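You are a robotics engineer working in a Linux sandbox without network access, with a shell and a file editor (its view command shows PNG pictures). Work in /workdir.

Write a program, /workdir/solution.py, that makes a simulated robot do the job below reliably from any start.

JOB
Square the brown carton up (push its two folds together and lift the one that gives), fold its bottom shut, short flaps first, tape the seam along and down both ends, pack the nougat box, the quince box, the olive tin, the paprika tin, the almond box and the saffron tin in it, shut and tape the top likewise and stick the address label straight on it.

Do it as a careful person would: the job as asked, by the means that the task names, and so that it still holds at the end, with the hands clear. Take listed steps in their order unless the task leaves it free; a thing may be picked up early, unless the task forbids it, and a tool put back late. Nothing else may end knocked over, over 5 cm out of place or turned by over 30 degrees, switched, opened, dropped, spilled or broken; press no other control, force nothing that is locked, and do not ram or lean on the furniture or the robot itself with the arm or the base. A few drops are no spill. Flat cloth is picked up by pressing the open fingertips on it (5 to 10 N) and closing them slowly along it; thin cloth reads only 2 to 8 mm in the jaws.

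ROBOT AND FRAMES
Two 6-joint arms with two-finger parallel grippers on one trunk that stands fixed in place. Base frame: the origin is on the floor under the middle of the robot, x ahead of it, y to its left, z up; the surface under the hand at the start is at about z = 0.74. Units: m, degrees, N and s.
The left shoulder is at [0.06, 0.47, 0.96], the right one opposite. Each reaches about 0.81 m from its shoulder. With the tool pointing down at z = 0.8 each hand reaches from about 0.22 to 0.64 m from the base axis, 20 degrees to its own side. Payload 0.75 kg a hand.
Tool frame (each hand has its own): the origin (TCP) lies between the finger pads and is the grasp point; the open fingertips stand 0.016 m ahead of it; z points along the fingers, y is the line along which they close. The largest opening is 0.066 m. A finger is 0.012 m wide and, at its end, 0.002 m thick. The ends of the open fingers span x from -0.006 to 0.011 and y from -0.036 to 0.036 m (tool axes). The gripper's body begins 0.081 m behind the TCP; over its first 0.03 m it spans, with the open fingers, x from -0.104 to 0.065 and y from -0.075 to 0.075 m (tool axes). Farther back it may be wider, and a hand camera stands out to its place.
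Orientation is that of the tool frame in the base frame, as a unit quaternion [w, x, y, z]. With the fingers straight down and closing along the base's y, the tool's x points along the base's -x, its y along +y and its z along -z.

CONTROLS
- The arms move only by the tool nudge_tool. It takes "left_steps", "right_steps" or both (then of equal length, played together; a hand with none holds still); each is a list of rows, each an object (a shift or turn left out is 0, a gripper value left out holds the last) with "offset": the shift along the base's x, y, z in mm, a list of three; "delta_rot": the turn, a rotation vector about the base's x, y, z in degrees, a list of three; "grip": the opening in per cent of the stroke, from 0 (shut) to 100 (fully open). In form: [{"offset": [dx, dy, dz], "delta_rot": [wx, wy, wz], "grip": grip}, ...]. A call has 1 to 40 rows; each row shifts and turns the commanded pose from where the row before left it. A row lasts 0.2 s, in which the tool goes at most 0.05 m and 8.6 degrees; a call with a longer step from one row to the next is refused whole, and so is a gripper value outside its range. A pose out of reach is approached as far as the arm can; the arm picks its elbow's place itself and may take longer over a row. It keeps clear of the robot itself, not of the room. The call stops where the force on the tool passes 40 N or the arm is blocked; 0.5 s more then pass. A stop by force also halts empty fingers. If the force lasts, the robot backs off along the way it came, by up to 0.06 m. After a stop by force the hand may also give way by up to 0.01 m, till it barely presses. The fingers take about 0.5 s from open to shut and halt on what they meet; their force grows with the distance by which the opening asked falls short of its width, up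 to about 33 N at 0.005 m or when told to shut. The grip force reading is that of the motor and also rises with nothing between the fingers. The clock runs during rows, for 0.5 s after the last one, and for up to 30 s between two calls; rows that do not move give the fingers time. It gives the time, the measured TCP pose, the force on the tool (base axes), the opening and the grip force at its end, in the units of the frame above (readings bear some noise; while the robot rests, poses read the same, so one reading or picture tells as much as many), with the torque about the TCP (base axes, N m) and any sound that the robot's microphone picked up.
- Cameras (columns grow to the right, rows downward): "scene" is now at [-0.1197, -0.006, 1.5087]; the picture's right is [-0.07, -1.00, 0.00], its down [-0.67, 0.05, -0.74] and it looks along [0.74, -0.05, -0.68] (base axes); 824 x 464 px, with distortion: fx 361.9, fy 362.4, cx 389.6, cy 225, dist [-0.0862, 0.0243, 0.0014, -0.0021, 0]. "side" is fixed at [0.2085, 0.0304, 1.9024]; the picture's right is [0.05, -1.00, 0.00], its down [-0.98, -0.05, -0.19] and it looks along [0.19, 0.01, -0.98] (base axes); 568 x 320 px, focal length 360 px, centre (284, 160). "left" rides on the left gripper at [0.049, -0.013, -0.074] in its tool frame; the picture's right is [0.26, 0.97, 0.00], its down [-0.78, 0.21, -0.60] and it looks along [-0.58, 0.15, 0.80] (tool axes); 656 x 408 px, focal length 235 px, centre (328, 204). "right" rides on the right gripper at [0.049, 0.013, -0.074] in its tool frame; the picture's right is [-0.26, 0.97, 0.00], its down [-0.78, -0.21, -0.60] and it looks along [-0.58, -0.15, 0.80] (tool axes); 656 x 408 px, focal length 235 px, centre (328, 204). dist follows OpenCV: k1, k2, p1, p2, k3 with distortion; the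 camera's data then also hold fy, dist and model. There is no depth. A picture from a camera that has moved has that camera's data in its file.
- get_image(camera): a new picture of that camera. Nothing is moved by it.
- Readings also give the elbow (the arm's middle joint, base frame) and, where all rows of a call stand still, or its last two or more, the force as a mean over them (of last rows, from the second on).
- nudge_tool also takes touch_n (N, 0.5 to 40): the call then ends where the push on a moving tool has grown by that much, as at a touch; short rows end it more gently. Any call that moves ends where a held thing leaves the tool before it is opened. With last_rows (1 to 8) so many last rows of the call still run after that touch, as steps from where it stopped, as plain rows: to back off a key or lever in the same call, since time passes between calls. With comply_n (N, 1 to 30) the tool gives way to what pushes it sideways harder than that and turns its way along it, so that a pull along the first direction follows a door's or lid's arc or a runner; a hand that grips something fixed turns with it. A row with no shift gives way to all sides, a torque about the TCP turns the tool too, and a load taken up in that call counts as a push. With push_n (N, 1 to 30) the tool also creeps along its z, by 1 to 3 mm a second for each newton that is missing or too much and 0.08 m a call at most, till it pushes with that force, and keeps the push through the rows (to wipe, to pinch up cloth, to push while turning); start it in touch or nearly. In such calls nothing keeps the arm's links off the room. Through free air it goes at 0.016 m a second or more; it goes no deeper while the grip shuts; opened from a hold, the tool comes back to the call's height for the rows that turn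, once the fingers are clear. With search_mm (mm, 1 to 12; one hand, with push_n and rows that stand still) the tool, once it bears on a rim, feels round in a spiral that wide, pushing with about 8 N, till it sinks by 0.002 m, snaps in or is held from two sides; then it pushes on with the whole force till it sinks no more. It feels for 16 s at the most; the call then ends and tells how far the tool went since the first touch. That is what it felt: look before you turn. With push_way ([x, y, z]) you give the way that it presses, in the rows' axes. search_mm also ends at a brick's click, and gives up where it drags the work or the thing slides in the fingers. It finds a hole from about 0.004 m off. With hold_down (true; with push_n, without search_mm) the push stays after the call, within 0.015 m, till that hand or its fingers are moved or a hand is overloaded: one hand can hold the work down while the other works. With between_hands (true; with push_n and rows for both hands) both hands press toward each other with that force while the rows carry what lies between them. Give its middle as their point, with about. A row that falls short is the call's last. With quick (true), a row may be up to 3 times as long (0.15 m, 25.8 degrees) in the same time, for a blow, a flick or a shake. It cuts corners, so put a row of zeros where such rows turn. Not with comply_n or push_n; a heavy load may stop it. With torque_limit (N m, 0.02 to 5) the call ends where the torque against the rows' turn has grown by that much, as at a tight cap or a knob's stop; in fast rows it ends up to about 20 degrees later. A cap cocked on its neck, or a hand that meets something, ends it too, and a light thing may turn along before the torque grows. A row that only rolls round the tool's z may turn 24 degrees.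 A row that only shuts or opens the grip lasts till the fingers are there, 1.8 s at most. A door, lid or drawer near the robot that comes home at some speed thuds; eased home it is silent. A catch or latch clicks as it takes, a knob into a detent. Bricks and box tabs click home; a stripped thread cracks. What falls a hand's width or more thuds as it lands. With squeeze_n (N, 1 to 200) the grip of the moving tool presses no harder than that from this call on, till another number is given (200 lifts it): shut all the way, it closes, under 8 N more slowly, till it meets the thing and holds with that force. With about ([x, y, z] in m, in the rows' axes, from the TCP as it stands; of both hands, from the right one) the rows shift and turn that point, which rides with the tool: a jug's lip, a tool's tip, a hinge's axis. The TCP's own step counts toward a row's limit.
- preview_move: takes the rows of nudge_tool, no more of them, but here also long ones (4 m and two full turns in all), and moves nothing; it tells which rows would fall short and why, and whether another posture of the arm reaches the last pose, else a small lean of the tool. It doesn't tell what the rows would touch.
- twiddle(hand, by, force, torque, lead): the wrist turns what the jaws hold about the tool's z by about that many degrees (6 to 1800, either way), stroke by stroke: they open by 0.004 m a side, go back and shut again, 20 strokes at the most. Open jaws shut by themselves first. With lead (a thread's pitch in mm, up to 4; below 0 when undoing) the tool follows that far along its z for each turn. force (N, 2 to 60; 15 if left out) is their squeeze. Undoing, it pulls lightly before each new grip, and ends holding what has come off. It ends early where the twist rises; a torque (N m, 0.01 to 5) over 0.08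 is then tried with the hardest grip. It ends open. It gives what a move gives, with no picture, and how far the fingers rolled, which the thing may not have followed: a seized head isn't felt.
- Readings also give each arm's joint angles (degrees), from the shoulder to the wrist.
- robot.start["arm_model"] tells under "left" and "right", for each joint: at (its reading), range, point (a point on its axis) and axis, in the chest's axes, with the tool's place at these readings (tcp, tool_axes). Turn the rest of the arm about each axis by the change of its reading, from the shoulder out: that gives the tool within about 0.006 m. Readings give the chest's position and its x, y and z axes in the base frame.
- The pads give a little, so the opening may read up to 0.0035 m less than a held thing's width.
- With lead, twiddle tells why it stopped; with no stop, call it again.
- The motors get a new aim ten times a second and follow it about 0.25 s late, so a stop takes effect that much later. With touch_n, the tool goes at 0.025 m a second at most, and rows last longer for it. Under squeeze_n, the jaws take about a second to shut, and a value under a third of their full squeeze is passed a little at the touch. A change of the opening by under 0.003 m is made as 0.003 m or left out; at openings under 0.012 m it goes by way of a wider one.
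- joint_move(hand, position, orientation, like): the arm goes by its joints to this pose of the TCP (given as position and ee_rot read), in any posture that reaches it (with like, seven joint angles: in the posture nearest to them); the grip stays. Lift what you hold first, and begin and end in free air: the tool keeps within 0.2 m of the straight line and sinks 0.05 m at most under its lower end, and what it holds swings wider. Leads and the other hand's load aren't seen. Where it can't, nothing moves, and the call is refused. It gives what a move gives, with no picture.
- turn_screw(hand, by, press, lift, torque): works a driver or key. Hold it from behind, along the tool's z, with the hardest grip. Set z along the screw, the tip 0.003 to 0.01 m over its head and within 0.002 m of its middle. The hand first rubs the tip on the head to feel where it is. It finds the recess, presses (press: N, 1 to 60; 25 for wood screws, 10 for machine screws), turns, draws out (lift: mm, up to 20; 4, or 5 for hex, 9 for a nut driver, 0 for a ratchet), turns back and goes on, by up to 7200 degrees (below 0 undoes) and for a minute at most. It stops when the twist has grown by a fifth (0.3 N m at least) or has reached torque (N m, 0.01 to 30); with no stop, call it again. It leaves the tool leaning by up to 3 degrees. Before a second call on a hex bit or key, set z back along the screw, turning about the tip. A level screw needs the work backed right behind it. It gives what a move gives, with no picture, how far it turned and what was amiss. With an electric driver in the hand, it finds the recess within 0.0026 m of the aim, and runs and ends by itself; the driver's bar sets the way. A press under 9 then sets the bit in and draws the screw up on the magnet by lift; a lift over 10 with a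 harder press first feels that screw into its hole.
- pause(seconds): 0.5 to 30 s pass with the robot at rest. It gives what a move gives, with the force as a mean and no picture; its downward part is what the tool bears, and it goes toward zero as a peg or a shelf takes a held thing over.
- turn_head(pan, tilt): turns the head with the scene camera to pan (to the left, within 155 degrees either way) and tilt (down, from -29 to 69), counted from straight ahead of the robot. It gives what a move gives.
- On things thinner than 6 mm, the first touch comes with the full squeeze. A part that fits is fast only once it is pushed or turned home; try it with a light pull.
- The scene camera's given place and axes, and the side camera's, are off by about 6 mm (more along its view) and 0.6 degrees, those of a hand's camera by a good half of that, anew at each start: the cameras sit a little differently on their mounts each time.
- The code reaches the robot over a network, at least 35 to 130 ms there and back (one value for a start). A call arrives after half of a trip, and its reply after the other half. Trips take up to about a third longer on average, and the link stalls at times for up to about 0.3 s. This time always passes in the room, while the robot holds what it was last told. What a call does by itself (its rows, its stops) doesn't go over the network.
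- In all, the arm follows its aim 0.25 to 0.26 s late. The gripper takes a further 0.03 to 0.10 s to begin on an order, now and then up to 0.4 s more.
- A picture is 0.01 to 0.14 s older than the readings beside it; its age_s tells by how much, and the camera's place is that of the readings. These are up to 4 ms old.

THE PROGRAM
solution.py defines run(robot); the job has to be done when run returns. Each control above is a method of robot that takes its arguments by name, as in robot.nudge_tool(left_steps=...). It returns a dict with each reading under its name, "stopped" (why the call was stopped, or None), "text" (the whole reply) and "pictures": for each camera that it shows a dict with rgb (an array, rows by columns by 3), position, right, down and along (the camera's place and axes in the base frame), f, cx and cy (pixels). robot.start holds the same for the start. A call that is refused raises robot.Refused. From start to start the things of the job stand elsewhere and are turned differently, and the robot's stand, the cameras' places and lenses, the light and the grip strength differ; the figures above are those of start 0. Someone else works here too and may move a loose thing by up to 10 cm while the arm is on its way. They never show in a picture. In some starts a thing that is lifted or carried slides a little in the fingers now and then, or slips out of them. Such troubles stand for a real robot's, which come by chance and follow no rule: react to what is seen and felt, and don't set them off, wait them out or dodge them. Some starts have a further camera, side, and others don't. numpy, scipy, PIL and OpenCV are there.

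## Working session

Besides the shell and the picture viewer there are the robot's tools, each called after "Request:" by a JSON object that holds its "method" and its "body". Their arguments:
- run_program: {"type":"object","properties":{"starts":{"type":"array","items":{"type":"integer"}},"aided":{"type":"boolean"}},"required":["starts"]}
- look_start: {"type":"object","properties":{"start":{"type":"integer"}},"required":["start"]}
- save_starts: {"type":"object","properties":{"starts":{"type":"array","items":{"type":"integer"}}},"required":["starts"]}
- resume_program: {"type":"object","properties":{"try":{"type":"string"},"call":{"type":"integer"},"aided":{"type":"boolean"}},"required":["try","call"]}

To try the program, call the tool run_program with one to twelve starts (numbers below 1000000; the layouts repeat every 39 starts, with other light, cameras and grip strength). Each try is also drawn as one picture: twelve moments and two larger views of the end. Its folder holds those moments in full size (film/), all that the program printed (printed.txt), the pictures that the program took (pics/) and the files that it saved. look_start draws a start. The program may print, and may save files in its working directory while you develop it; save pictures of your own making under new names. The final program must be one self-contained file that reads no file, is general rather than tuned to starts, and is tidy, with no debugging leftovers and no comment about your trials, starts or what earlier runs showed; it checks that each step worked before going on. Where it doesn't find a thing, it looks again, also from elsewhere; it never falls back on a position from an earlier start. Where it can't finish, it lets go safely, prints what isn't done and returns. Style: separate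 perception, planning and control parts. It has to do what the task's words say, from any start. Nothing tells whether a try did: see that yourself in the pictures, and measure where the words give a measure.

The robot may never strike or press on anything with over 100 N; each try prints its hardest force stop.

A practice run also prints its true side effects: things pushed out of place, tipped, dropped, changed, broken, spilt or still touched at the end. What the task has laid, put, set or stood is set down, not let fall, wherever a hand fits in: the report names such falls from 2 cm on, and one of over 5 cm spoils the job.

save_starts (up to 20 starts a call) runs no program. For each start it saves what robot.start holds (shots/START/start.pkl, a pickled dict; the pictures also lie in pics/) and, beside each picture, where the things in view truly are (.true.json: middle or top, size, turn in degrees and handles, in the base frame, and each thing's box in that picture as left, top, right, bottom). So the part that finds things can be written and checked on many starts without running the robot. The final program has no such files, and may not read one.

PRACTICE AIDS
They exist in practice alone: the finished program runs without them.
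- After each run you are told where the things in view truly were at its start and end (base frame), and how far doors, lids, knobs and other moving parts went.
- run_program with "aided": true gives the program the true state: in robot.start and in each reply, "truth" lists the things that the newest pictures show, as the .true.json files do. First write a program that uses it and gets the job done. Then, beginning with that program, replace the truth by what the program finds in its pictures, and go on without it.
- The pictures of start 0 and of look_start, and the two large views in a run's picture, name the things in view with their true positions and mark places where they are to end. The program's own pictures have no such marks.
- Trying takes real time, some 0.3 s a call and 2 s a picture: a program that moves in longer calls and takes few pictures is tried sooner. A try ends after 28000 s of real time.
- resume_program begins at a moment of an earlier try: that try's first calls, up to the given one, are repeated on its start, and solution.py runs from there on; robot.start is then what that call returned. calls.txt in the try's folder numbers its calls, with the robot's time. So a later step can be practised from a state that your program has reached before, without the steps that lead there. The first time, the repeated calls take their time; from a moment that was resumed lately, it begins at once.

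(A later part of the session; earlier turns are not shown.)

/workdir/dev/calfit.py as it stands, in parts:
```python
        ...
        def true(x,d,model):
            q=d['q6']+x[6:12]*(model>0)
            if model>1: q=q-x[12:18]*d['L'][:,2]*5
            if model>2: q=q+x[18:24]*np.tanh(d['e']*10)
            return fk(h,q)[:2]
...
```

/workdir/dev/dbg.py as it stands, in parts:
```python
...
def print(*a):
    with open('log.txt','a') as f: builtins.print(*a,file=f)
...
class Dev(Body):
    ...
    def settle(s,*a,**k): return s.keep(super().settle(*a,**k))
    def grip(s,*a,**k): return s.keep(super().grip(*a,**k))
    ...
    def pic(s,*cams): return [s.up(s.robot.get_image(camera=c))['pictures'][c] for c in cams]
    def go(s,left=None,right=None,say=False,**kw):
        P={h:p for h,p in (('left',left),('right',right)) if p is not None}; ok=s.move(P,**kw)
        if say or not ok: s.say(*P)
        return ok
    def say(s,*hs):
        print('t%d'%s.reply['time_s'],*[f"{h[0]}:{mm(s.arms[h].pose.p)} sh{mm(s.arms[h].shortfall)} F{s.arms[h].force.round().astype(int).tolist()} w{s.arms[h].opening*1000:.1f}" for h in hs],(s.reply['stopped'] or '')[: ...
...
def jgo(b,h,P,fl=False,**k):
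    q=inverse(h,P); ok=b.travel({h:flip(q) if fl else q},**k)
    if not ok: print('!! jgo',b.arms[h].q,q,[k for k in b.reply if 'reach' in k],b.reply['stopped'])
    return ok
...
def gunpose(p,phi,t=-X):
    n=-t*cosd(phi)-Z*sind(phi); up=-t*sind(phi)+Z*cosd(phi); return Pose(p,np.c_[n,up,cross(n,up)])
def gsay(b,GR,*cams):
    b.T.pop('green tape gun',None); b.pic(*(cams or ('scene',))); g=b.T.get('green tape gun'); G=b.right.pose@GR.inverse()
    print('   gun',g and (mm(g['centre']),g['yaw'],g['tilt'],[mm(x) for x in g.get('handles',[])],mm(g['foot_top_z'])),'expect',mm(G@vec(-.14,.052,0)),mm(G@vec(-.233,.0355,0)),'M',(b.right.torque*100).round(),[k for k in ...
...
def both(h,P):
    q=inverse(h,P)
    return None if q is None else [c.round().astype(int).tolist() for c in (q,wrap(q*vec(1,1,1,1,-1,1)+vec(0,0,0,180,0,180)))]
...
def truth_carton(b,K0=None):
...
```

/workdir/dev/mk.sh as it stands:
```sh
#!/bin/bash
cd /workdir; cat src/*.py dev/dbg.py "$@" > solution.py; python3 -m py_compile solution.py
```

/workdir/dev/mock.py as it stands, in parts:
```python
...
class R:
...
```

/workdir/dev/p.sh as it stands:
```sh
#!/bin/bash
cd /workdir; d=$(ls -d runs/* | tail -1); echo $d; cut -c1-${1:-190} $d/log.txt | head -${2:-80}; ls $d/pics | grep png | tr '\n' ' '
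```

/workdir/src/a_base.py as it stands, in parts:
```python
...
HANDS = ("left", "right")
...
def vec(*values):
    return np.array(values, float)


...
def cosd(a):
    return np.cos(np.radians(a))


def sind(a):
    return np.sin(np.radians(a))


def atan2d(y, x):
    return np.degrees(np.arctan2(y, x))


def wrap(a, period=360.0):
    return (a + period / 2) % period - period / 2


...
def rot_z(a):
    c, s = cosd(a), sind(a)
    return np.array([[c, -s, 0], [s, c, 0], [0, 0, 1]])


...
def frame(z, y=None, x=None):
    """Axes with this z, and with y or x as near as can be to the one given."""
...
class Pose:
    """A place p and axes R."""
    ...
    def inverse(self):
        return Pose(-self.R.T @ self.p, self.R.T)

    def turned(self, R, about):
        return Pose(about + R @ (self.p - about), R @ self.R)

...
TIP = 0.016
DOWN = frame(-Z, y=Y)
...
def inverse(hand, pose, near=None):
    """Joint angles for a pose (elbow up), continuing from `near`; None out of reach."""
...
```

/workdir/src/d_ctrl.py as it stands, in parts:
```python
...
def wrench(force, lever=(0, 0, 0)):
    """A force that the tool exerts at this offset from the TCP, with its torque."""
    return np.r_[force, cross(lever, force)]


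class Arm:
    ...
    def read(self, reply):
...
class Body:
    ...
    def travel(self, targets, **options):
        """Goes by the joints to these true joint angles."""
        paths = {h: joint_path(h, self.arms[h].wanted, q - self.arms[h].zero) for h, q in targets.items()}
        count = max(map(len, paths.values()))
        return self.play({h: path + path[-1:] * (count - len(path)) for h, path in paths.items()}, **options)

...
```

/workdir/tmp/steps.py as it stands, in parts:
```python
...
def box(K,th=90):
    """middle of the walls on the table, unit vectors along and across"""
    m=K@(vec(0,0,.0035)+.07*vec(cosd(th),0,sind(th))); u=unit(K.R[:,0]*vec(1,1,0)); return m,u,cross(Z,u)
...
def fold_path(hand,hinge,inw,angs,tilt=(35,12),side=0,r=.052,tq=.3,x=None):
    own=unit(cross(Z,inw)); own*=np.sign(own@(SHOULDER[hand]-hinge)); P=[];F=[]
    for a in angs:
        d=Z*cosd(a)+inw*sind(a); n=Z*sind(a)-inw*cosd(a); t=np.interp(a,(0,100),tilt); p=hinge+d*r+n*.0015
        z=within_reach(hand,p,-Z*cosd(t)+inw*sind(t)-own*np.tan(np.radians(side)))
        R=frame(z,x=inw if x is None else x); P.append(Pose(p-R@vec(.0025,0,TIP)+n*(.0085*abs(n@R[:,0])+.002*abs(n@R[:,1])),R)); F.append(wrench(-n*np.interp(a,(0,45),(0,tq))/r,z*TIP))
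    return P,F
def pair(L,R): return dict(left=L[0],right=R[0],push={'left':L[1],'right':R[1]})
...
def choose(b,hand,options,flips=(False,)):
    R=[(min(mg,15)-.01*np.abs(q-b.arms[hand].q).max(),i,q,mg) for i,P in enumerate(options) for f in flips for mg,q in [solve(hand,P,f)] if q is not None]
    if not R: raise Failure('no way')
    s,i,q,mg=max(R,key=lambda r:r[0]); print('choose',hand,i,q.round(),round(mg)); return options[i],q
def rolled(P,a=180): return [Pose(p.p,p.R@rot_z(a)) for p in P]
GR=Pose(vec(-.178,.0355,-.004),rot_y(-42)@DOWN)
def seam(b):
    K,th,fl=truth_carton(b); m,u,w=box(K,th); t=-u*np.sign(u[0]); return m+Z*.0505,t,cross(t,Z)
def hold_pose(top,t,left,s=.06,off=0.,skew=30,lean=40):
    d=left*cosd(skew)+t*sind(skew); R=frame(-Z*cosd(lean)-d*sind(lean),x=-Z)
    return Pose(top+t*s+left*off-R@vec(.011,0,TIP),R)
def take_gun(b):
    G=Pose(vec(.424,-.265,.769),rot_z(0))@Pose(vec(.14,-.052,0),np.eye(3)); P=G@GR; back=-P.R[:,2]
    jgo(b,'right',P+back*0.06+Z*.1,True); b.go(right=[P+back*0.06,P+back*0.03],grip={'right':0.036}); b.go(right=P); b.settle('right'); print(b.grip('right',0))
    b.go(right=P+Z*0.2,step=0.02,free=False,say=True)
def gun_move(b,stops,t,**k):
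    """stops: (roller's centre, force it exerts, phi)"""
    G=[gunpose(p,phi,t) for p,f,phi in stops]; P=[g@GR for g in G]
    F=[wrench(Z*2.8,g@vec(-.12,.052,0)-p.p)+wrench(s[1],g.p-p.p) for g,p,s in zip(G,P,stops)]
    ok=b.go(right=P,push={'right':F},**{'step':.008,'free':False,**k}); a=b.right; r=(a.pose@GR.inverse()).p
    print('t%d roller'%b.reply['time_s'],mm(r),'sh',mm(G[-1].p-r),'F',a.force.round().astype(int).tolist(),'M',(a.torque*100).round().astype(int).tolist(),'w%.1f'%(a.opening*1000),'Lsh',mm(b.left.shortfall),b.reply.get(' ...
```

```bash
cd /workdir && for r in 040 046 047 049 051 052 053; do echo "== $r"; d=$(ls -d runs/${r}_*); awk '/^def run/{f=1} f' $d/solution.py; tail -1 $d/calls.txt | cut -c1-100; done; cat dev/mock.py
```

```text
== 040
def run(robot):
    b=Dev(robot); K,th,fl=truth_carton(b)
    P=stand_path(K,th,vec(.39,0.0,0),-90,25,1,12); G=P[0]-Z*.009; back=-G.R[:,2]
    b.go(left=b.left.goal+Z*.15,right=b.right.goal+Z*.1); jgo(b,'left',Pose([.33,.35,1.0],DOWN))
    jgo(b,'right',G+back*.04+Z*.13,grip={'right':.04}); b.go(right=[G+back*.045+Z*.01,G],step=.015)
    b.go(right=P[0],step=.005,grip={'right':0},free=False,rest=2); b.go(right=P[1:],free=False,say=True)
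    b.grip('right',.03); b.go(right=b.right.goal-b.right.goal.R[:,2]*.06); b.go(right=b.right.goal-Y*.15); K,th,fl=truth_carton(b); m,u,w=box(K,th)
    def paths(A,rr=None): 
        r=np.interp(A,(0,70,120),(.05,.042,.032)); t=np.interp(A,(0,120),(40,12))
        return [flap_path(m+Z*.045+s*u*.107,-s*u,A,r,t) for s in (-1,1)]
    L,R=paths([0]); print(both('left',L[0]),both('right',R[0]))
    b.travel({h:inverse(h,P) for h,P in (('left',L[0]-u*.05+Z*.04),('right',R[0]+u*.05+Z*.04))},grip={h:.04 for h in HANDS}); b.go(L[0]-u*.01,R[0]+u*.01); b.settle(*HANDS)
    for A in ((0,15,30),(45,60,75,90),(100,110),(120,),(110,90,70,50,30)):
        b.go(*paths(A),step=.01,free=False,say=True); truth_carton(b)
    b.go(b.left.goal-u*.03+Z*.05,b.right.goal+u*.03+Z*.05); truth_carton(b)
87 124.5 s get_image
== 046
def run(robot):
    b=Dev(robot); K,th,fl=truth_carton(b); m,u,w=box(K,th); u=u*np.sign(u[1])
    def paths(A,r=.024,tq=.15): return pair(*[fold_path(h,m+Z*.045+s*u*.1065,-s*u,A,(20,5),0,r,tq) for h,s in (('left',1),('right',-1))])
    p=paths([55],tq=0); L,R=p['left'][0],p['right'][0]
    b.go(L+u*.01+Z*.03,R-u*.01+Z*.03,grip={h:.03 for h in HANDS}); b.go(L,R); b.settle(*HANDS)
    for hold in (0,10,30):
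        b.go(**paths((75,90,105,120,130)),step=.005,free=False,say=True)
        if hold: robot.pause(seconds=hold)
        truth_carton(b)
        b.go(**paths((100,80,55),tq=0),step=.01,free=False); truth_carton(b)
    b.go(b.left.goal+u*.03+Z*.06,b.right.goal-u*.03+Z*.06); robot.pause(seconds=20); truth_carton(b)
153 232.6 s get_image
== 047
def run(robot):
    b=Dev(robot); K,th,fl=truth_carton(b); m,u,w=box(K,th); w=w*np.sign(w[0]); u=u*np.sign(u[1])
    G=Pose(m+Z*.105-w*.0715,frame(-Z,y=w))
    turn=wrap(15-atan2d(u[1],u[0]),180); shift=(vec(.375,-.02,0)-m)*vec(1,1,0)
    P=[G+Z*.04,G]+[G.turned(rot_z(turn*s),m)+shift*s+Z*.002 for s in np.linspace(0,1,9)]; P,q=choose(b,'left',[P,rolled(P)])
    b.go(b.left.goal+Z*.05,Pose([.36,-.25,1.0],DOWN)); b.travel({'left':q},grip={'left':.03}); b.go(left=P[1]); b.grip('left',0)
    b.go(left=P[2:],step=.015,free=False,say=True); b.grip('left',.03); b.go(left=b.left.goal+Z*.04)
    K,th,fl=truth_carton(b); m,u,w=box(K,th); w=w*np.sign(w[1]); u=u*np.sign(u[0])
    def paths(A,tq=.3): return pair(*[fold_path(h,m+Z*.049+s*w*.0715,-s*w,A,(45,35),0,.052,tq,x=s*w) for h,s in (('left',1),('right',-1))])
    p=paths([0]); L,R=p['left'][0],p['right'][0]; print(both('left',L),both('right',R))
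    b.travel({h:inverse(h,P) for h,P in (('left',L+w*.04+Z*.05),('right',R-w*.04+Z*.05))},grip={h:.03 for h in HANDS}); b.go(L+w*.015,R-w*.015); b.settle(*HANDS)
    for A in ((0,10),(20,),(35,),(50,),(70,),(90,)):
        ok=b.go(**paths(A),step=.008,free=False,say=True); K,th,fl=truth_carton(b)
        if not ok or max(a for n,a in fl.items() if 'front bot' in n or 'back bot' in n)<A[-1]-25: break
    b.insist(*HANDS); b.say(*HANDS); truth_carton(b); b.pic('left')
191 262.6 s get_image
== 049
def run(robot):
    b=Dev(robot); top,t,left=seam(b); print(mm(top),t,left)
    H=hold_pose(top,t,left,.06,0,35,42); print(both('left',H)); r=.0715-.033*sind(35)
    arc=lambda a: left*r*(1-sind(a))+Z*r*cosd(a)
    b.go(left=[b.left.goal+arc(70),b.left.goal+arc(45),b.left.goal+arc(20)+Z*.02],push={'left':0*Z},step=.012)
    jgo(b,'left',H+arc(35)+Z*.02,grip={'left':.066}); b.go(left=H+arc(38)); b.settle('left')
    A=(50,60,70,80,90); b.go(left=[H+arc(a) for a in A],push={'left':[wrench((-Z*sind(a)-left*cosd(a))*(a-45)/45*6,H.R[:,2]*TIP) for a in A]},step=.008,free=False,say=True); seam(b)
    b.go(left=H,push={'left':wrench(-Z*17,H.R[:,2]*TIP)},free=False,say=True)
    b.go(right=[b.right.goal,b.right.goal+Z*.05-left*.04,b.right.goal+Z*.08-left*.12],push={'right':0*Z},step=.015); b.say('left'); top,t,left=seam(b); b.pic('left')
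    take_gun(b)
    p=top-t*.135-Z*.04
    jgo(b,'right',gunpose(p+Z*.09,60,t)@GR,free=False); 
    wall=top-t*(.108+.012)-Z*.04
    gun_move(b,[(wall-t*.015+Z*.09,0*t,60),(wall-t*.015,0*t,60)],t,step=.02,free=True); b.settle('right'); gsay(b,GR,'side')
    gun_move(b,[(wall,0*t,60),(wall,t*3,60)],t); gsay(b,GR,'side')
    gun_move(b,[(wall+Z*.035,t*3,60)],t); gsay(b,GR,'side')
    gun_move(b,[(top-t*.108+(-t*cosd(a)+Z*sind(a))*.012,(t*cosd(a)*2-Z*sind(a)*4),60) for a in (0,30,60,90)],t); gsay(b,GR,'side')
    gun_move(b,[(top-t*.04+Z*.012,-Z*4,60)],t); gsay(b,GR,'left'); seam(b)
228 306.7 s get_image
== 051
def run(robot):
    b=Dev(robot); top,t,left=seam(b)
    H=hold_pose(top,t,left,.04,.053,-15,45); print(both('left',H))
    b.go(left=[b.left.goal,b.left.goal+Z*.015+left*.03,H+Z*.012],push={'left':0*Z}); top,t,left=seam(b); H=hold_pose(top,t,left,.04,.053,-15,45)
    b.go(left=[H+Z*.004,H,H],push={'left':[0*Z,-Z*3,wrench(-Z*15,H.R[:,2]*TIP)]},free=False,say=True)
    gun_move(b,[(top+t*.03+Z*.012,-Z*4+t*2,58)],t); gun_move(b,[(top+t*.108+Z*.012,-Z*4+t*2,55)],t); seam(b)
    gun_move(b,[(top+t*.108+(t*sind(a)+Z*cosd(a))*.012,(-t*sind(a)*2-Z*cosd(a)*2-Z*2),50) for a in (30,60,90)],t); gsay(b,GR,'scene')
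    gun_move(b,[(top+t*.12-Z*.055,-t*2-Z*2,50)],t); gsay(b,GR,'scene','left')
    for phi in (56,62,68,74):
        gun_move(b,[(top+t*(.108+max(.012,.024*sind(phi)-.012*cosd(phi)))-Z*.055,-t*3-Z*2,phi)],t,turn=2); gsay(b,GR,'scene')
    gun_move(b,[(top+t*.16-Z*.05,0*t,65)],t); gsay(b,GR,'scene','left'); seam(b)
240 320.0 s get_image
== 052
def run(robot):
    b=Dev(robot); top,t,left=seam(b)
    gun_move(b,[(top+t*.123+Z*.012,t*2,55),(top+t*.125,t*1-Z*2,57)],t)
    gun_move(b,[(top+t*.123-Z*.015,-Z*2,58)],t); gsay(b,GR,'scene')
    gun_move(b,[(top+t*.123-Z*.055,-Z*2-t*2,60)],t); gsay(b,GR,'scene')
    for phi in (66,72):
        gun_move(b,[(top+t*(.108+max(.012,.024*sind(phi)-.012*cosd(phi)))-Z*.055,-t*3-Z*2,phi)],t,turn=2); gsay(b,GR,'scene')
    gun_move(b,[(top+t*.16-Z*.05,0*t,68)],t); gsay(b,GR,'scene','left'); seam(b)
256 329.3 s get_image
== 053
def run(robot):
    b=Dev(robot); top,t,left=seam(b)
    gun_move(b,[(top+t*.17-Z*.03-left*.04,0*t,68)],t); gsay(b,GR,'scene')
    gun_move(b,[(top+t*.15+Z*.03-left*.14,0*t,68)],t,step=.015); gsay(b,GR,'scene')
    b.go(left=[b.left.goal,b.left.goal+Z*.03+left*.03],push={'left':0*Z})
    top,t,left=seam(b); P=look_at(b,'left',top+t*.11-Z*.02,top+t*.22+left*.12+Z*.1); b.go(left=b.left.goal+Z*.08); jgo(b,'left',P+Z*.05); b.go(left=P); b.pic('left')
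269 341.5 s get_image
"""kinematic dry run of solution.py: mock.py START"""
import sys,os,json,pickle,glob,runpy,numpy as np
from scipy.spatial.transform import Rotation as Rot
S=runpy.run_path('/workdir/solution.py'); s=sys.argv[1] if len(sys.argv)>1 else '17'
st=pickle.load(open(f'/workdir/shots/{s}/start.pkl','rb')); T={}
for f in glob.glob(f'/workdir/shots/{s}/pics/*.true.json'):
    for t in json.load(open(f))['things']: T[t['name']]=t
if len(sys.argv)>2:
    x,y,yaw,up=eval(sys.argv[2]); Rm=S['rot_z'](yaw)@S['rot_x'](90*up); K=S['Pose'](np.array([x,y,.859 if up<0 else .7925])-Rm@np.array([0,0,.0735]),Rm)
    for n in [n for n in T if n.startswith('brown')]: del T[n]
    for n,c in S['panels'](90,{}).items(): T[n]={'name':n,'centre':K@c,'yaw':yaw,'tilt':0,**({} if n=='brown carton' else {'now':0 if 'flap' in n else 90})}
T.setdefault('green tape gun',{'name':'green tape gun','centre':[0.424,-0.265,0.769],'yaw':0.0,'tilt':0,'foot_top_z':[0,0]})
st['truth']=list(T.values())
class Refused(Exception): pass
class R:
    Refused=Refused
    def __init__(s):
        s.start=st; s.t=0; s.w={h:.066 for h in S['HANDS']}; s.n=0; s.warn={}
        s.q={h:np.delete(st[h+'_joint angles'],2) for h in S['HANDS']}; s.P={h:S['forward'](h,s.q[h]) for h in S['HANDS']}
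        if len(sys.argv)>3:
            A=pickle.load(open(glob.glob(f'/workdir/runs/{sys.argv[3]}*/state.pkl')[0],'rb')); A=A[max(t for t in A if len(sys.argv)<5 or t<=float(sys.argv[4]))][0]
            s.q={h:A[h]['q'] for h in A}; s.P={h:S['forward'](h,s.q[h]) for h in S['HANDS']}; s.n=0; st.update(s.reply())
    def reply(s):
        r={'stopped':None,'text':'','time_s':s.t,'truth':st['truth'],'head pan, tilt':st['head pan, tilt']}; s.n+=1
        for h,q in s.q.items():
            P=S['forward'](h,q); r|={h+'_position':P.p,h+'_ee_rot':np.roll(Rot.from_matrix(P.R).as_quat(),1),h+'_joint angles':np.insert(q,2,0),h+'_ft_force':[0,0,0],h+'_ft_torque':[0,0,0],h+'_gripper_width':s.w[h],h+'_grip_force':0,h+'_mean force':[0,0,0]}
        return r
    def nudge_tool(s,left_steps=None,right_steps=None,**k):
        if left_steps and right_steps: assert len(left_steps)==len(right_steps)
        for h,rows in (('left',left_steps),('right',right_steps)):
            for r in rows or []:
                d=np.array(r.get('offset',[0,0,0]))/1000; w=np.array(r.get('delta_rot',[0,0,0.])); assert np.linalg.norm(d)<=.05 and np.linalg.norm(w)<=8.6 and len(rows)<=40
                s.P[h]=S['Pose'](s.P[h].p+d,S['from_rotvec'](w)@s.P[h].R); q=S['inverse'](h,s.P[h],s.q[h])
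                if q is not None: s.q[h]=q
                if S['platform_clearance'](s.P[h])<-.003 or (s.P[h]@S['HAND_HULL'][:-2])[:,2].min()<.745: s.warn.setdefault((s.n,h),s.P[h].p.round(2).tolist())
                if 'grip' in r: s.w[h]=r['grip']*.00066
        s.t+=.5+.2*len(left_steps or right_steps); return s.reply()
    def joint_move(s,hand,position,orientation,like):
        s.q[hand]=np.delete(like,2); s.P[hand]=S['forward'](hand,s.q[hand]); s.t+=3; return s.reply()
    def pause(s,seconds): s.t+=seconds; return s.reply()
    def turn_head(s,pan,tilt): return s.reply()
    def get_image(s,camera): return {'pictures':{camera:st['pictures'][camera]},'truth':st['truth'],'stopped':None}
os.makedirs('/tmp/mock',exist_ok=True); os.chdir('/tmp/mock'); open('log.txt','w').close(); r=R(); S['run'](r); print('mock ok',r.n,'calls',round(r.t),'s','hull',r.warn, [l.strip()[:150] for l in open('log.txt') if l.startswith(('none','!!'))])
```

```bash
cd /workdir && cat >> tmp/steps.py <<'EOF'

def yaw_to(b,mid,uyaw,zgrip=.105):
    K,th,fl=truth_carton(b); m,u,w=box(K,th); w=w*np.sign(w[0]); u=u*np.sign(u[1])
    G=Pose(m+Z*zgrip-w*.0715,frame(-Z,y=w))
    turn=wrap(uyaw-atan2d(u[1],u[0]),180); shift=(mid-m)*vec(1,1,0)
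    P=[G+Z*.04,G]+[G.turned(rot_z(turn*s),m)+shift*s+Z*.002 for s in np.linspace(0,1,9)]; P,q=choose(b,'left',[P,rolled(P)])
    b.go(b.left.goal+Z*.05,Pose([.36,-.25,1.0],DOWN)); b.travel({'left':q},grip={'left':.03}); b.go(left=P[1]); b.grip('left',0)
    b.go(left=P[2:],step=.015,free=False,say=True); b.grip('left',.03); b.go(left=b.left.goal+Z*.04)
def long_flaps(b):
    K,th,fl=truth_carton(b); m,u,w=box(K,th); w=w*np.sign(w[1]); u=u*np.sign(u[0])
    def paths(A,tq=.3): return pair(*[fold_path(h,m+Z*.049+s*w*.0715,-s*w,A,(45,35),0,.052,tq,x=s*w) for h,s in (('left',1),('right',-1))])
    p=paths([0]); L,R=p['left'][0],p['right'][0]
    b.travel({h:inverse(h,P) for h,P in (('left',L+w*.04+Z*.05),('right',R-w*.04+Z*.05))},grip={h:.03 for h in HANDS}); b.go(L+w*.015,R-w*.015); b.settle(*HANDS)
    b.go(**paths((0,10,20,35,50,70,90)),step=.008,free=False,say=True)
def hand_over(b):
    top,t,left=seam(b)
    H=hold_pose(top,t,left,.06,0,35,42); print(both('left',H)); r=.0715-.033*sind(35)
    arc=lambda a: left*r*(1-sind(a))+Z*r*cosd(a)
    b.go(left=[b.left.goal+arc(70),b.left.goal+arc(45),b.left.goal+arc(20)+Z*.02],push={'left':0*Z},step=.012)
    jgo(b,'left',H+arc(35)+Z*.02,grip={'left':.066}); top,t,left=seam(b); H=hold_pose(top,t,left,.06,0,35,42); b.go(left=H+arc(38)); b.settle('left')
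    A=(50,60,70,80,90); b.go(left=[H+arc(a) for a in A],push={'left':[wrench((-Z*sind(a)-left*cosd(a))*(a-45)/45*6,H.R[:,2]*TIP) for a in A]},step=.008,free=False,say=True)
    b.go(left=H,push={'left':wrench(-Z*17,H.R[:,2]*TIP)},free=False,say=True)
    b.go(right=[b.right.goal,b.right.goal+Z*.05-left*.04,b.right.goal+Z*.08-left*.12],push={'right':0*Z},step=.015); b.say('left')
def tape_far(b):
    top,t,left=seam(b); p=top-t*.135-Z*.045; wall=top-t*(.108+.012)-Z*.045
    jgo(b,'right',gunpose(p+Z*.095,60,t)@GR,free=False)
    gun_move(b,[(wall-t*.015+Z*.095,0*t,60),(wall-t*.015,0*t,60)],t,step=.02,free=True); b.settle('right')
    gun_move(b,[(wall,0*t,60),(wall,t*3,60),(wall+Z*.04,t*3,60)]+[(top-t*.108+(-t*cosd(a)+Z*sind(a))*.012,(t*cosd(a)*2-Z*sind(a)*4),60) for a in (0,30,60,90)]+[(top-t*.04+Z*.012,-Z*4,56)],t)
def pin(b):
    top,t,left=seam(b); H=hold_pose(top,t,left,.04,.053,-15,45)
    b.go(left=[b.left.goal,b.left.goal+Z*.015+left*.03,H+Z*.012],push={'left':0*Z}); top,t,left=seam(b); H=hold_pose(top,t,left,.04,.053,-15,45)
    b.go(left=[H+Z*.004,H,H],push={'left':[0*Z,-Z*3,wrench(-Z*15,H.R[:,2]*TIP)]},free=False,say=True)
EOF
cat > tmp/e.py <<'EOF'
def run(robot):
    b=Dev(robot); yaw_to(b,vec(.385,-.03,0),32); long_flaps(b); hand_over(b); take_gun(b); tape_far(b); pin(b); top,t,left=seam(b)
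    gun_move(b,[(top+t*.03+Z*.012,-Z*4+t*2,48),(top+t*.108+Z*.012,-Z*4+t*2,40),(top+t*.123+Z*.012,t*2,39),(top+t*.125,t*1-Z*2,38)],t); print(b.right.q)
    gun_move(b,[(top+t*.123-Z*.015,-Z*2,38),(top+t*.12-Z*.02,-Z*2-t*3,38)],t); gsay(b,GR,'scene')
    gun_move(b,[(top+t*.12-Z*.055,-Z*2-t*3,38)],t); gsay(b,GR,'scene','left'); print(b.right.q)
EOF
dev/mk.sh tmp/steps.py tmp/e.py && python3 dev/mock.py 17 ".385,-.03,32,-1" 046 && cut -c1-150 /tmp/mock/log.txt | tail -8
```

```text
mock ok 42 calls 79 s hull {} []
   K mid [385, -30, 859] u 32 v [0.0, 0.0, -1.0] th 90  err 0 12
t76 roller [273, -101, 886] sh [6, 4, 23] F [0, 0, 0] M [0, 0, 0] w0.0 Lsh [4, -13, 50] 
[ 52.9 -29.6 146.6  80.9  31.1  22.8]
t77 roller [289, -100, 871] sh [-6, 7, 19] F [0, 0, 0] M [0, 0, 0] w0.0 Lsh [4, -13, 50] 
   gun ([424, -265, 769], 0.0, 0, [], [0, 0]) expect [223, -138, 1000] [152, -181, 1045] M [0. 0. 0.] []
t79 roller [289, -100, 836] sh [-6, 6, 18] F [0, 0, 0] M [0, 0, 0] w0.0 Lsh [4, -13, 50] 
   gun ([424, -265, 769], 0.0, 0, [], [0, 0]) expect [223, -138, 965] [152, -180, 1011] M [0. 0. 0.] []
[ 51.2 -19.7 152.  104.8  33.1  -7.1]
```

Request:
{"method": "resume_program", "body": {"try": "046", "call": 153, "aided": true}}

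```text
refused: try: one of 042_start17, 043_start17, 044_start17, 045_start17, 046_start17, 047_start17, 048_start17, 049_start17, 050_start17, 051_start17, 052_start17, 053_start17
```

```bash
cd /workdir && dev/p.sh
```

```text
runs/053_start17
   K mid [363, -12, 858] u -165 v [-0.0, -0.0, -1.0] th 87.3 bb:90 fb:90 lb:90 rb:90 err 1 7
t331 roller [210, -96, 876] sh [0, 1, 3] F [0, 3, -4] M [-4, 12, -7] w22.1 Lsh [1, 0, 1] 
   gun ([206, -98, 1018], 3.0, 86, [[160, -104, 1101]], [851, 1184]) expect [206, -97, 1025] [157, -109, 1105] M [-4. 12. -7.] []
t333 roller [255, -185, 938] sh [0, -2, 1] F [-1, 0, -7] M [-6, 12, -4] w22.1 Lsh [1, 0, 1] 
   gun ([253, -186, 1081], 5.0, 87, [[208, -193, 1164]], [914, 1247]) expect [252, -186, 1088] [204, -199, 1168] M [-6. 12. -4.] []
   K mid [363, -11, 858] u -165 v [-0.0, 0.0, -1.0] th 87.3 bb:90 fb:90 lb:90 rb:90 err 1 7
299_scene.png 300_side.png 301_scene.png 303_scene.png 305_scene.png 307_side.png 308_scene.png 312_left.png 
```

Request:
{"method": "resume_program", "body": {"try": "046_start17", "call": 153, "aided": true}}

```text
start 17: the program ran to its end; ended at 318 s after 59 calls; force stops 0; side effects: parcel front bottom is still touched; picture: runs/054_start17/film.png
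truly, at the start (base frame, m): brown carton middle [0.406, 0.068, 0.742], turned -90.0 degrees; nougat box middle [0.415, 0.449, 0.762], turned 79.0 degrees; brown carton inside top [0.363, 0.068, 0.813], turned -90.0 degrees; quince box middle [0.484, 0.383, 0.767], turned 79.0 degrees; olive tin middle [0.503, 0.485, 0.765], turned 79.0 degrees; paprika tin middle [0.56, 0.358, 0.77], turned 79.0 degrees; almond box middle [0.582, 0.469, 0.768], turned 79.0 degrees; saffron tin middle [0.634, 0.401, 0.762], turned 79.0 degrees; address label middle [0.437, -0.415, 0.815], turned -90.0 degrees; brown carton back bottom flap middle [0.322, -0.072, 0.751], turned to 0.0 degrees (shut 90.0, open 0.0); brown carton front bottom flap middle [0.322, 0.068, 0.742], turned to 0.0 degrees (shut 90.0, open 0.0); brown carton left bottom flap middle [0.326, 0.103, 0.748], turned to 0.0 degrees (shut 90.0, open 0.0); brown carton back wall middle [0.405, -0.072, 0.751], turned to 178.0 degrees (shut 90.0, open 0.0); brown carton left wall middle [0.406, 0.103, 0.748], turned to 2.0 degrees (shut 90.0, open 0.0); goods board middle [0.513, 0.43, 0.745], turned 79.0 degrees; brown carton back top flap middle [0.489, -0.072, 0.751], turned to 0.0 degrees (shut 90.0, open 0.0)
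truly, at the end (base frame, m): brown carton middle [0.348, 0.037, 0.859], turned -150.0 degrees; nougat box middle [0.415, 0.449, 0.762], turned 79.0 degrees; brown carton inside top [0.384, -0.024, 0.902], turned -150.0 degrees; quince box middle [0.484, 0.383, 0.767], turned 79.0 degrees; olive tin middle [0.503, 0.485, 0.765], turned 79.0 degrees; paprika tin middle [0.56, 0.358, 0.77], turned 79.0 degrees; almond box middle [0.582, 0.469, 0.768], turned 79.0 degrees; saffron tin middle [0.634, 0.401, 0.762], turned 79.0 degrees; address label middle [0.437, -0.415, 0.815], turned -90.0 degrees; brown carton front bottom flap middle [0.365, 0.008, 0.913], turned to 81.5 degrees (shut 90.0, open 0.0); brown carton right bottom flap middle [0.322, -0.06, 0.905], turned to 89.1 degrees (shut 90.0, open 0.0); brown carton back bottom flap middle [0.405, -0.061, 0.931], turned to 53.0 degrees (shut 90.0, open 0.0); brown carton right wall middle [0.292, -0.079, 0.86], turned to 89.8 degrees (shut 90.0, open 0.0); brown carton left bottom flap middle [0.445, 0.012, 0.905], turned to 89.1 degrees (shut 90.0, open 0.0); brown carton back wall middle [0.42, -0.087, 0.862], turned to 90.2 degrees (shut 90.0, open 0.0); brown carton front top flap middle [0.35, 0.034, 0.775], turned to 3.4 degrees (shut 90.0, open 0.0)
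truly, parts that move: brown carton back bottom flap turns from 90 (shut) to 0 (open) degrees: 0 at the start, -0.5 to 90.3 on the way, 53 at the end; brown carton front bottom flap turns from 90 (shut) to 0 (open) degrees: 0 at the start, -0.7 to 90.3 on the way, 81.5 at the end; brown carton left bottom flap turns from 90 (shut) to 0 (open) degrees: 0 at the start, 0 to 90 on the way, 89.1 at the end; brown carton back wall turns from 90 (shut) to 0 (open) degrees: 178 at the start, 90.2 to 178 on the way, 90.2 at the end; brown carton left wall turns from 90 (shut) to 0 (open) degrees: 2 at the start, 2 to 89.8 on the way, 89.8 at the end; brown carton back top flap turns from 90 (shut) to 0 (open) degrees: 0 at the start, -4.6 to 0 on the way, -4.6 at the end; brown carton right bottom flap turns from 90 (shut) to 0 (open) degrees: 82 at the start, 81.9 to 90 on the way, 89.1 at the end; brown carton right wall turns from 90 (shut) to 0 (open) degrees: 89.2 at the start, 87.2 to 89.8 on the way, 89.8 at the end
```

```bash
cd /workdir && dev/p.sh
```

```text
runs/054_start17
   K mid [392, 1, 859] u -89 v [0.0, 0.0, -1.0] th 89.2 lb:84 rb:82 err 1 8
choose left 1 [ 61.  42.  37.  -0. 101. 152.] 12
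t244 l:[349, 31, 965] sh[-2, -1, 0] F[-3, 4, 0] w2.3  
   K mid [388, -28, 859] u -147 v [-0.0, -0.0, -1.0] th 88.7 lb:84 rb:81 err 1 9
t258 l:[373, -5, 927] sh[1, 0, 2] F[-5, 7, 8] w30.4 r:[420, -67, 932] sh[-17, 16, -3] F[3, -4, 13] w30.4  
   K mid [385, -23, 859] u -147 v [0.0, -0.0, -1.0] th 88.1 bb:80 bt:-1 fb:90 lb:90 rb:90 err 1 9
[[73, 34, 76, -43, 50, 73], [73, 34, 76, 137, -50, -107]]
   K mid [382, -19, 858] u -147 v [0.0, -0.01, -1.0] th 87.6 bb:83 fb:45 lb:89 rb:89 err 1 8
t268 l:[328, -52, 926] sh[2, 1, 2] F[0, -2, 8] w65.5  
t269 l:[328, -52, 926] sh[2, 1, 2] F[0, 1, 21] w65.5  
t272 l:[328, -52, 926] sh[2, 1, 2] F[0, -1, 20] w65.8  
0.0218
t286 r:[385, -284, 857] sh[0, 0, 0] F[0, 0, -1] w0.0 stopped in row 5 (right hand): the held thing left the tool; the commanded pose is now the 
   K mid [382, -18, 858] u -147 v [-0.0, -0.0, -1.0] th 87.2 bb:87 fb:87 lb:89 rb:90 err 1 7
t294 roller [497, 59, 873] sh [-2, -4, -9] F [5, 4, 1] M [-8, 4, 0] w0.0 Lsh [0, 3, -4] 
t301 roller [412, 3, 909] sh [3, 0, 11] F [5, 3, 1] M [-5, 10, 5] w0.0 Lsh [2, 4, -5] 
   K mid [382, -21, 859] u -147 v [-0.0, 0.0, -1.0] th 88.1 bb:82 fb:84 lb:89 rb:89 err 1 8
   K mid [387, -29, 859] u -149 v [0.0, 0.0, -1.0] th 89.8 bb:53 fb:53 lb:87 rb:87 err 1 8
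t307 l:[321, -6, 937] sh[4, 5, -9] F[1, -1, 6] w66.0  
   K mid [385, -26, 860] u -150 v [0.01, -0.01, -1.0] th 89.8 bb:53 fb:78 ft:3 lb:88 rb:88 err 1 8
t314 roller [272, -89, 896] sh [5, 0, 14] F [1, 0, 0] M [0, 2, 5] w0.0 Lsh [4, 4, -6] 
[ 57.6 -29.3 145.   81.2  25.8  25.1]
t315 roller [284, -87, 881] sh [-3, 1, 9] F [-1, 0, 1] M [-1, -4, -5] w0.0 Lsh [4, 4, -6] 
   gun None expect [216, -125, 1009] [144, -166, 1055] M [-1. -4. -5.] []
t317 roller [286, -88, 848] sh [-5, 2, 7] F [0, 0, 2] M [-5, 0, -5] w0.0 Lsh [4, 4, -6] 
   gun None expect [218, -126, 976] [145, -167, 1020] M [-5.  0. -5.] []
[ 56.5 -20.7 150.7 109.8  27.7  -7.9]
185_scene.png 186_side.png 187_scene.png 196_side.png 197_scene.png 204_side.png 205_scene.png 208_side.png 209_scene.png 225_side.png 226_scene.png 234_side.png 235_scene.png 237_side.png 238_scene.png 240_side.png 241_scene.png 244_scene.png 246_scene.png 247_left.png 
```

View /workdir/runs/054_start17/pics/225_side.png

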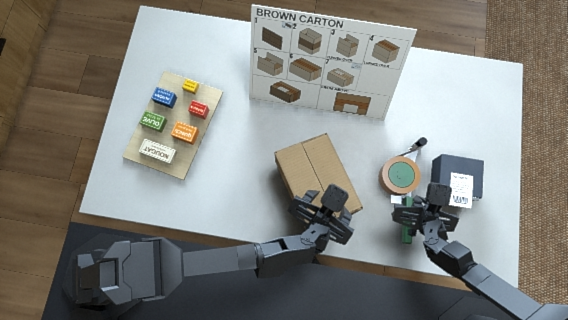

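```bash
cd /workdir && sed -n 176,192p runs/054_start17/calls.txt | cut -c1-200; python3 - <<'EOF'
import json,glob
for f in sorted(glob.glob('/workdir/runs/054_start17/pics/*.true.json'))[:0]: print(f)
EOF
ls runs/054_start17
```

```text
176 263.4 s get_image
177 264.2 s nudge_tool
178 265.0 s nudge_tool
179 265.8 s nudge_tool
180 268.4 s nudge_tool
181 269.6 s nudge_tool
182 272.7 s nudge_tool
183 278.4 s nudge_tool
184 280.0 s nudge_tool
185 280.8 s nudge_tool
186 281.6 s nudge_tool
187 282.4 s nudge_tool
188 283.2 s nudge_tool
189 284.1 s nudge_tool
190 286.2 s nudge_tool
191 286.3 s get_image
192 286.4 s get_image
calls.txt
film
film.png
log.txt
pics
printed.txt
solution.py
state.pkl
```

```bash
cd /workdir && python3 - <<'EOF'
s=open('tmp/steps.py').read()
s=s.replace("G=Pose(vec(.424,-.265,.769),rot_z(0))@Pose","b.pic('scene','side'); g=b.T['green tape gun']; print(g['centre'],g['yaw'],g['tilt']); G=Pose(vec(*g['centre'][:2],.769),rot_z(g['yaw']))@Pose")
open('tmp/steps.py','w').write(s)
s=open('tmp/e.py').read()
s=s.replace("yaw_to(b,vec(.385,-.03,0),32); long_flaps(b); hand_over(b); ","b.go(right=b.right.goal+Z*.05); ")
open('tmp/e.py','w').write(s)
EOF
dev/mk.sh tmp/steps.py tmp/e.py
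```

```text
(no output)
```

Request:
{"method": "resume_program", "body": {"try": "054_start17", "call": 190, "aided": true}}

```text
start 17: the program crashed; ended at 318 s after 24 calls; force stops 1, the hardest at 41 N; side effects: parcel front bottom is still touched; picture: runs/055_start17/film.png
truly, at the start (base frame, m): brown carton middle [0.406, 0.068, 0.742], turned -90.0 degrees; nougat box middle [0.415, 0.449, 0.762], turned 79.0 degrees; brown carton inside top [0.363, 0.068, 0.813], turned -90.0 degrees; quince box middle [0.484, 0.383, 0.767], turned 79.0 degrees; olive tin middle [0.503, 0.485, 0.765], turned 79.0 degrees; paprika tin middle [0.56, 0.358, 0.77], turned 79.0 degrees; almond box middle [0.582, 0.469, 0.768], turned 79.0 degrees; saffron tin middle [0.634, 0.401, 0.762], turned 79.0 degrees; address label middle [0.437, -0.415, 0.815], turned -90.0 degrees; brown carton back bottom flap middle [0.322, -0.072, 0.751], turned to 0.0 degrees (shut 90.0, open 0.0); brown carton front bottom flap middle [0.322, 0.068, 0.742], turned to 0.0 degrees (shut 90.0, open 0.0); brown carton left bottom flap middle [0.326, 0.103, 0.748], turned to 0.0 degrees (shut 90.0, open 0.0); brown carton back wall middle [0.405, -0.072, 0.751], turned to 178.0 degrees (shut 90.0, open 0.0); brown carton left wall middle [0.406, 0.103, 0.748], turned to 2.0 degrees (shut 90.0, open 0.0); goods board middle [0.513, 0.43, 0.745], turned 79.0 degrees; brown carton back top flap middle [0.489, -0.072, 0.751], turned to 0.0 degrees (shut 90.0, open 0.0)
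truly, at the end (base frame, m): brown carton middle [0.416, 0.028, 0.859], turned 136.0 degrees; nougat box middle [0.415, 0.449, 0.762], turned 79.0 degrees; brown carton inside top [0.366, -0.024, 0.901], turned 136.0 degrees; quince box middle [0.484, 0.383, 0.767], turned 79.0 degrees; olive tin middle [0.503, 0.485, 0.765], turned 79.0 degrees; paprika tin middle [0.56, 0.358, 0.77], turned 79.0 degrees; almond box middle [0.582, 0.47, 0.768], turned 79.0 degrees; saffron tin middle [0.634, 0.401, 0.762], turned 79.0 degrees; address label middle [0.437, -0.415, 0.815], turned -90.0 degrees; brown carton right bottom flap middle [0.315, 0.026, 0.903], turned to 90.0 degrees (shut 90.0, open 0.0); brown carton front bottom flap middle [0.391, 0.002, 0.907], turned to 90.4 degrees (shut 90.0, open 0.0); brown carton right wall middle [0.289, 0.05, 0.859], turned to 89.8 degrees (shut 90.0, open 0.0); brown carton back bottom flap middle [0.336, -0.055, 0.929], turned to 53.1 degrees (shut 90.0, open 0.0); brown carton back wall middle [0.316, -0.075, 0.859], turned to 90.2 degrees (shut 90.0, open 0.0); brown carton left bottom flap middle [0.417, -0.073, 0.903], turned to 90.0 degrees (shut 90.0, open 0.0); brown carton right top flap middle [0.289, 0.05, 0.779], turned to 0.0 degrees (shut 90.0, open 0.0)
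truly, parts that move: brown carton back bottom flap turns from 90 (shut) to 0 (open) degrees: 0 at the start, -0.5 to 90.3 on the way, 53.1 at the end; brown carton front bottom flap turns from 90 (shut) to 0 (open) degrees: 0 at the start, -0.7 to 90.4 on the way, 90.4 at the end; brown carton left bottom flap turns from 90 (shut) to 0 (open) degrees: 0 at the start, 0 to 90 on the way, 90 at the end; brown carton back wall turns from 90 (shut) to 0 (open) degrees: 178 at the start, 90.2 to 178 on the way, 90.2 at the end; brown carton left wall turns from 90 (shut) to 0 (open) degrees: 2 at the start, 2 to 89.2 on the way, 87.2 at the end; brown carton back top flap turns from 90 (shut) to 0 (open) degrees: 0 at the start, 0 to 0 on the way, 0 at the end; brown carton right bottom flap turns from 90 (shut) to 0 (open) degrees: 82 at the start, 81.9 to 90 on the way, 90 at the end; brown carton right wall turns from 90 (shut) to 0 (open) degrees: 89.2 at the start, 87.2 to 89.8 on the way, 89.8 at the end
Traceback (most recent call last):
  File "solution.py", line 645, in run
    gun_move(b,[(top+t*.03+Z*.012,-Z*4+t*2,48),(top+t*.108+Z*.012,-Z*4+t*2,40),(top+t*.123+Z*.012,t*2,39),(top+t*.125,t*1-Z*2,38)],t); print(b.right.q)
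    ~~~~~~~~^^^^^^^^^^^^^^^^^^^^^^^^^^^^^^^^^^^^^^^^^^^^^^^^^^^^^^^^^^^^^^^^^^^^^^^^^^^^^^^^^^^^^^^^^^^^^^^^^^^^^^^^^^^^^^^^^^^^^^^^^
  File "solution.py", line 609, in gun_move
    ok=b.go(right=P,push={'right':F},**{'step':.008,'free':False,**k}); a=b.right; r=(a.pose@GR.inverse()).p
  File "solution.py", line 456, in go
    P={h:p for h,p in (('left',left),('right',right)) if p is not None}; ok=s.move(P,**kw)
                                                                            ~~~~~~^^^^^^^^
  File "solution.py", line 360, in move
    return self.play({h: self.arms[h].joints_along(poses[h]) for h in paths}, loads, **options)
                         ~~~~~~~~~~~~~~~~~~~~~~~~~^^^^^^^^^^
  File "solution.py", line 293, in joints_along
    raise Failure(f"the {self.hand} arm does not reach {pose.p.round(3)}")
<run_path>.Failure: the right arm does not reach [0.3 0.  1.1]
```

```bash
cd /workdir && dev/p.sh
```

```text
runs/055_start17
no saved state
[0.429, -0.266, 1.017] 1.0 2
t292 r:[405, -269, 802] sh[0, 0, 0] F[2, 1, -1] w35.9 stopped in row 1 (right hand): the force on the tool passed its limit at 41 N (the reading 
0.0216
t295 r:[388, -284, 960] sh[4, 1, 5] F[-1, 0, -5] w21.6  
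   K mid [382, -19, 858] u -147 v [0.0, -0.0, -1.0] th 87.2 bb:85 fb:86 lb:89 rb:89 err 1 7
t304 roller [499, 54, 865] sh [-3, 1, -1] F [7, 7, -2] M [1, -3, -4] w21.6 Lsh [-2, 2, -7] 
t311 r:[381, -10, 1086] sh[0, 0, 0] F[-1, 0, 0] w0.0 stopped in row 18 (right hand): the held thing left the tool; the commanded pose is now th 
t311 roller [435, 21, 915] sh [-19, -18, 6] F [-1, 0, 0] M [-4, -4, -4] w0.0 Lsh [2, 4, -7] 
   K mid [377, -25, 859] u -145 v [-0.0, -0.0, -1.0] th 89.7 bb:82 fb:83 lb:89 rb:89 err 1 8
   K mid [366, -32, 859] u 171 v [-0.0, -0.0, -1.0] th 89.7 bb:53 fb:61 lb:87 rb:87 err 1 8
t318 l:[335, 29, 926] sh[1, 2, 2] F[-2, 1, 22] w66.0  
   K mid [366, -24, 859] u 136 v [-0.0, -0.0, -1.0] th 89.8 bb:53 fb:90 lb:90 rb:90 err 1 8
229_scene.png 230_side.png 236_side.png 237_scene.png 245_side.png 246_scene.png 248_side.png 249_scene.png 251_side.png 252_scene.png 
```

```bash
cd /workdir && python3 - <<'EOF'
s=open('tmp/e.py').read()
s=s.replace("b.go(right=b.right.goal+Z*.05); take_gun(b);","\n    for i in range(3):\n        take_gun(b)\n        if b.right.opening>.015: break\n        b.go(right=b.right.goal+Z*.08)\n   ").replace("b=Dev(robot); \n","b=Dev(robot)\n")
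open('tmp/e.py','w').write(s)
EOF
dev/mk.sh tmp/steps.py tmp/e.py; head -8 tmp/e.py | cut -c1-100
```

```text
def run(robot):
    b=Dev(robot)
    for i in range(3):
        take_gun(b)
        if b.right.opening>.015: break
        b.go(right=b.right.goal+Z*.08)
    tape_far(b); pin(b); top,t,left=seam(b)
    gun_move(b,[(top+t*.03+Z*.012,-Z*4+t*2,48),(top+t*.108+Z*.012,-Z*4+t*2,40),(top+t*.123+Z*.012,t*
```

Request:
{"method": "resume_program", "body": {"try": "054_start17", "call": 182, "aided": true}}

```text
start 17: the program crashed; ended at 273 s after 2 calls; force stops 0; side effects: parcel back bottom is still touched; parcel front bottom is still touched; picture: runs/056_start17/film.png
truly, at the start (base frame, m): brown carton middle [0.406, 0.068, 0.742], turned -90.0 degrees; nougat box middle [0.415, 0.449, 0.762], turned 79.0 degrees; brown carton inside top [0.363, 0.068, 0.813], turned -90.0 degrees; quince box middle [0.484, 0.383, 0.767], turned 79.0 degrees; olive tin middle [0.503, 0.485, 0.765], turned 79.0 degrees; paprika tin middle [0.56, 0.358, 0.77], turned 79.0 degrees; almond box middle [0.582, 0.469, 0.768], turned 79.0 degrees; saffron tin middle [0.634, 0.401, 0.762], turned 79.0 degrees; address label middle [0.437, -0.415, 0.815], turned -90.0 degrees; brown carton back bottom flap middle [0.322, -0.072, 0.751], turned to 0.0 degrees (shut 90.0, open 0.0); brown carton front bottom flap middle [0.322, 0.068, 0.742], turned to 0.0 degrees (shut 90.0, open 0.0); brown carton left bottom flap middle [0.326, 0.103, 0.748], turned to 0.0 degrees (shut 90.0, open 0.0); brown carton back wall middle [0.405, -0.072, 0.751], turned to 178.0 degrees (shut 90.0, open 0.0); brown carton left wall middle [0.406, 0.103, 0.748],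 turned to 2.0 degrees (shut 90.0, open 0.0); goods board middle [0.513, 0.43, 0.745], turned 79.0 degrees; brown carton back top flap middle [0.489, -0.072, 0.751], turned to 0.0 degrees (shut 90.0, open 0.0)
truly, at the end (base frame, m): brown carton middle [0.343, 0.045, 0.858], turned -146.0 degrees; nougat box middle [0.415, 0.449, 0.762], turned 79.0 degrees; brown carton inside top [0.383, -0.015, 0.9], turned -146.0 degrees; quince box middle [0.484, 0.383, 0.767], turned 79.0 degrees; olive tin middle [0.503, 0.485, 0.765], turned 79.0 degrees; paprika tin middle [0.56, 0.358, 0.77], turned 79.0 degrees; almond box middle [0.582, 0.469, 0.768], turned 79.0 degrees; saffron tin middle [0.634, 0.401, 0.762], turned 79.0 degrees; address label middle [0.437, -0.415, 0.815], turned -90.0 degrees; brown carton right bottom flap middle [0.322, -0.057, 0.903], turned to 90.0 degrees (shut 90.0, open 0.0); brown carton back bottom flap middle [0.397, -0.049, 0.907], turned to 90.3 degrees (shut 90.0, open 0.0); brown carton front bottom flap middle [0.363, 0.015, 0.906], turned to 90.3 degrees (shut 90.0, open 0.0); brown carton right wall middle [0.291, -0.076, 0.858], turned to 87.2 degrees (shut 90.0, open 0.0); brown carton back wall middle [0.417, -0.079, 0.859], turned to 92.8 degrees (shut 90.0, open 0.0); brown carton left bottom flap middle [0.439, 0.024, 0.903], turned to 90.0 degrees (shut 90.0, open 0.0); brown carton right top flap middle [0.291, -0.076, 0.778], turned to 0.0 degrees (shut 90.0, open 0.0)
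truly, parts that move: brown carton back bottom flap turns from 90 (shut) to 0 (open) degrees: 0 at the start, -0.5 to 90.3 on the way, 90.3 at the end; brown carton front bottom flap turns from 90 (shut) to 0 (open) degrees: 0 at the start, -0.7 to 90.3 on the way, 90.3 at the end; brown carton left bottom flap turns from 90 (shut) to 0 (open) degrees: 0 at the start, 0 to 90 on the way, 90 at the end; brown carton back wall turns from 90 (shut) to 0 (open) degrees: 178 at the start, 90.8 to 178 on the way, 92.8 at the end; brown carton left wall turns from 90 (shut) to 0 (open) degrees: 2 at the start, 2 to 89.2 on the way, 87.2 at the end; brown carton back top flap turns from 90 (shut) to 0 (open) degrees: 0 at the start, 0 to 0 on the way, 0 at the end; brown carton right bottom flap turns from 90 (shut) to 0 (open) degrees: 82 at the start, 81.9 to 90 on the way, 90 at the end; brown carton right wall turns from 90 (shut) to 0 (open) degrees: 89.2 at the start, 87.2 to 89.2 on the way, 87.2 at the end
Traceback (most recent call last):
  File "solution.py", line 646, in run
    take_gun(b)
    ~~~~~~~~^^^
  File "solution.py", line 602, in take_gun
    b.pic('scene','side'); g=b.T['green tape gun']; print(g['centre'],g['yaw'],g['tilt']); G=Pose(vec(*g['centre'][:2],.769),rot_z(g['yaw']))@Pose(vec(.14,-.052,0),np.eye(3)); P=G@GR; back=-P.R[:,2]
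                             ~~~^^^^^^^^^^^^^^^^^^
KeyError: 'green tape gun'
```

```bash
cd /workdir && dev/p.sh
```

```text
runs/056_start17
219_scene.png 220_side.png cut: runs/056_start17/log.txt: No such file or directory
```

```bash
cd /workdir && sed -i "s/g=b.T\['green tape gun'\]; print(g\['centre'\],g\['yaw'\],g\['tilt'\]);/g=b.T.get('green tape gun') or {'centre':[.424,-.265],'yaw':0}; print(g['centre'],g['yaw']);/" tmp/steps.py && dev/mk.sh tmp/steps.py tmp/e.py && python3 dev/mock.py 17 ".385,-.03,32,-1" 054 273
```

```text
mock ok 39 calls 64 s hull {} []
```

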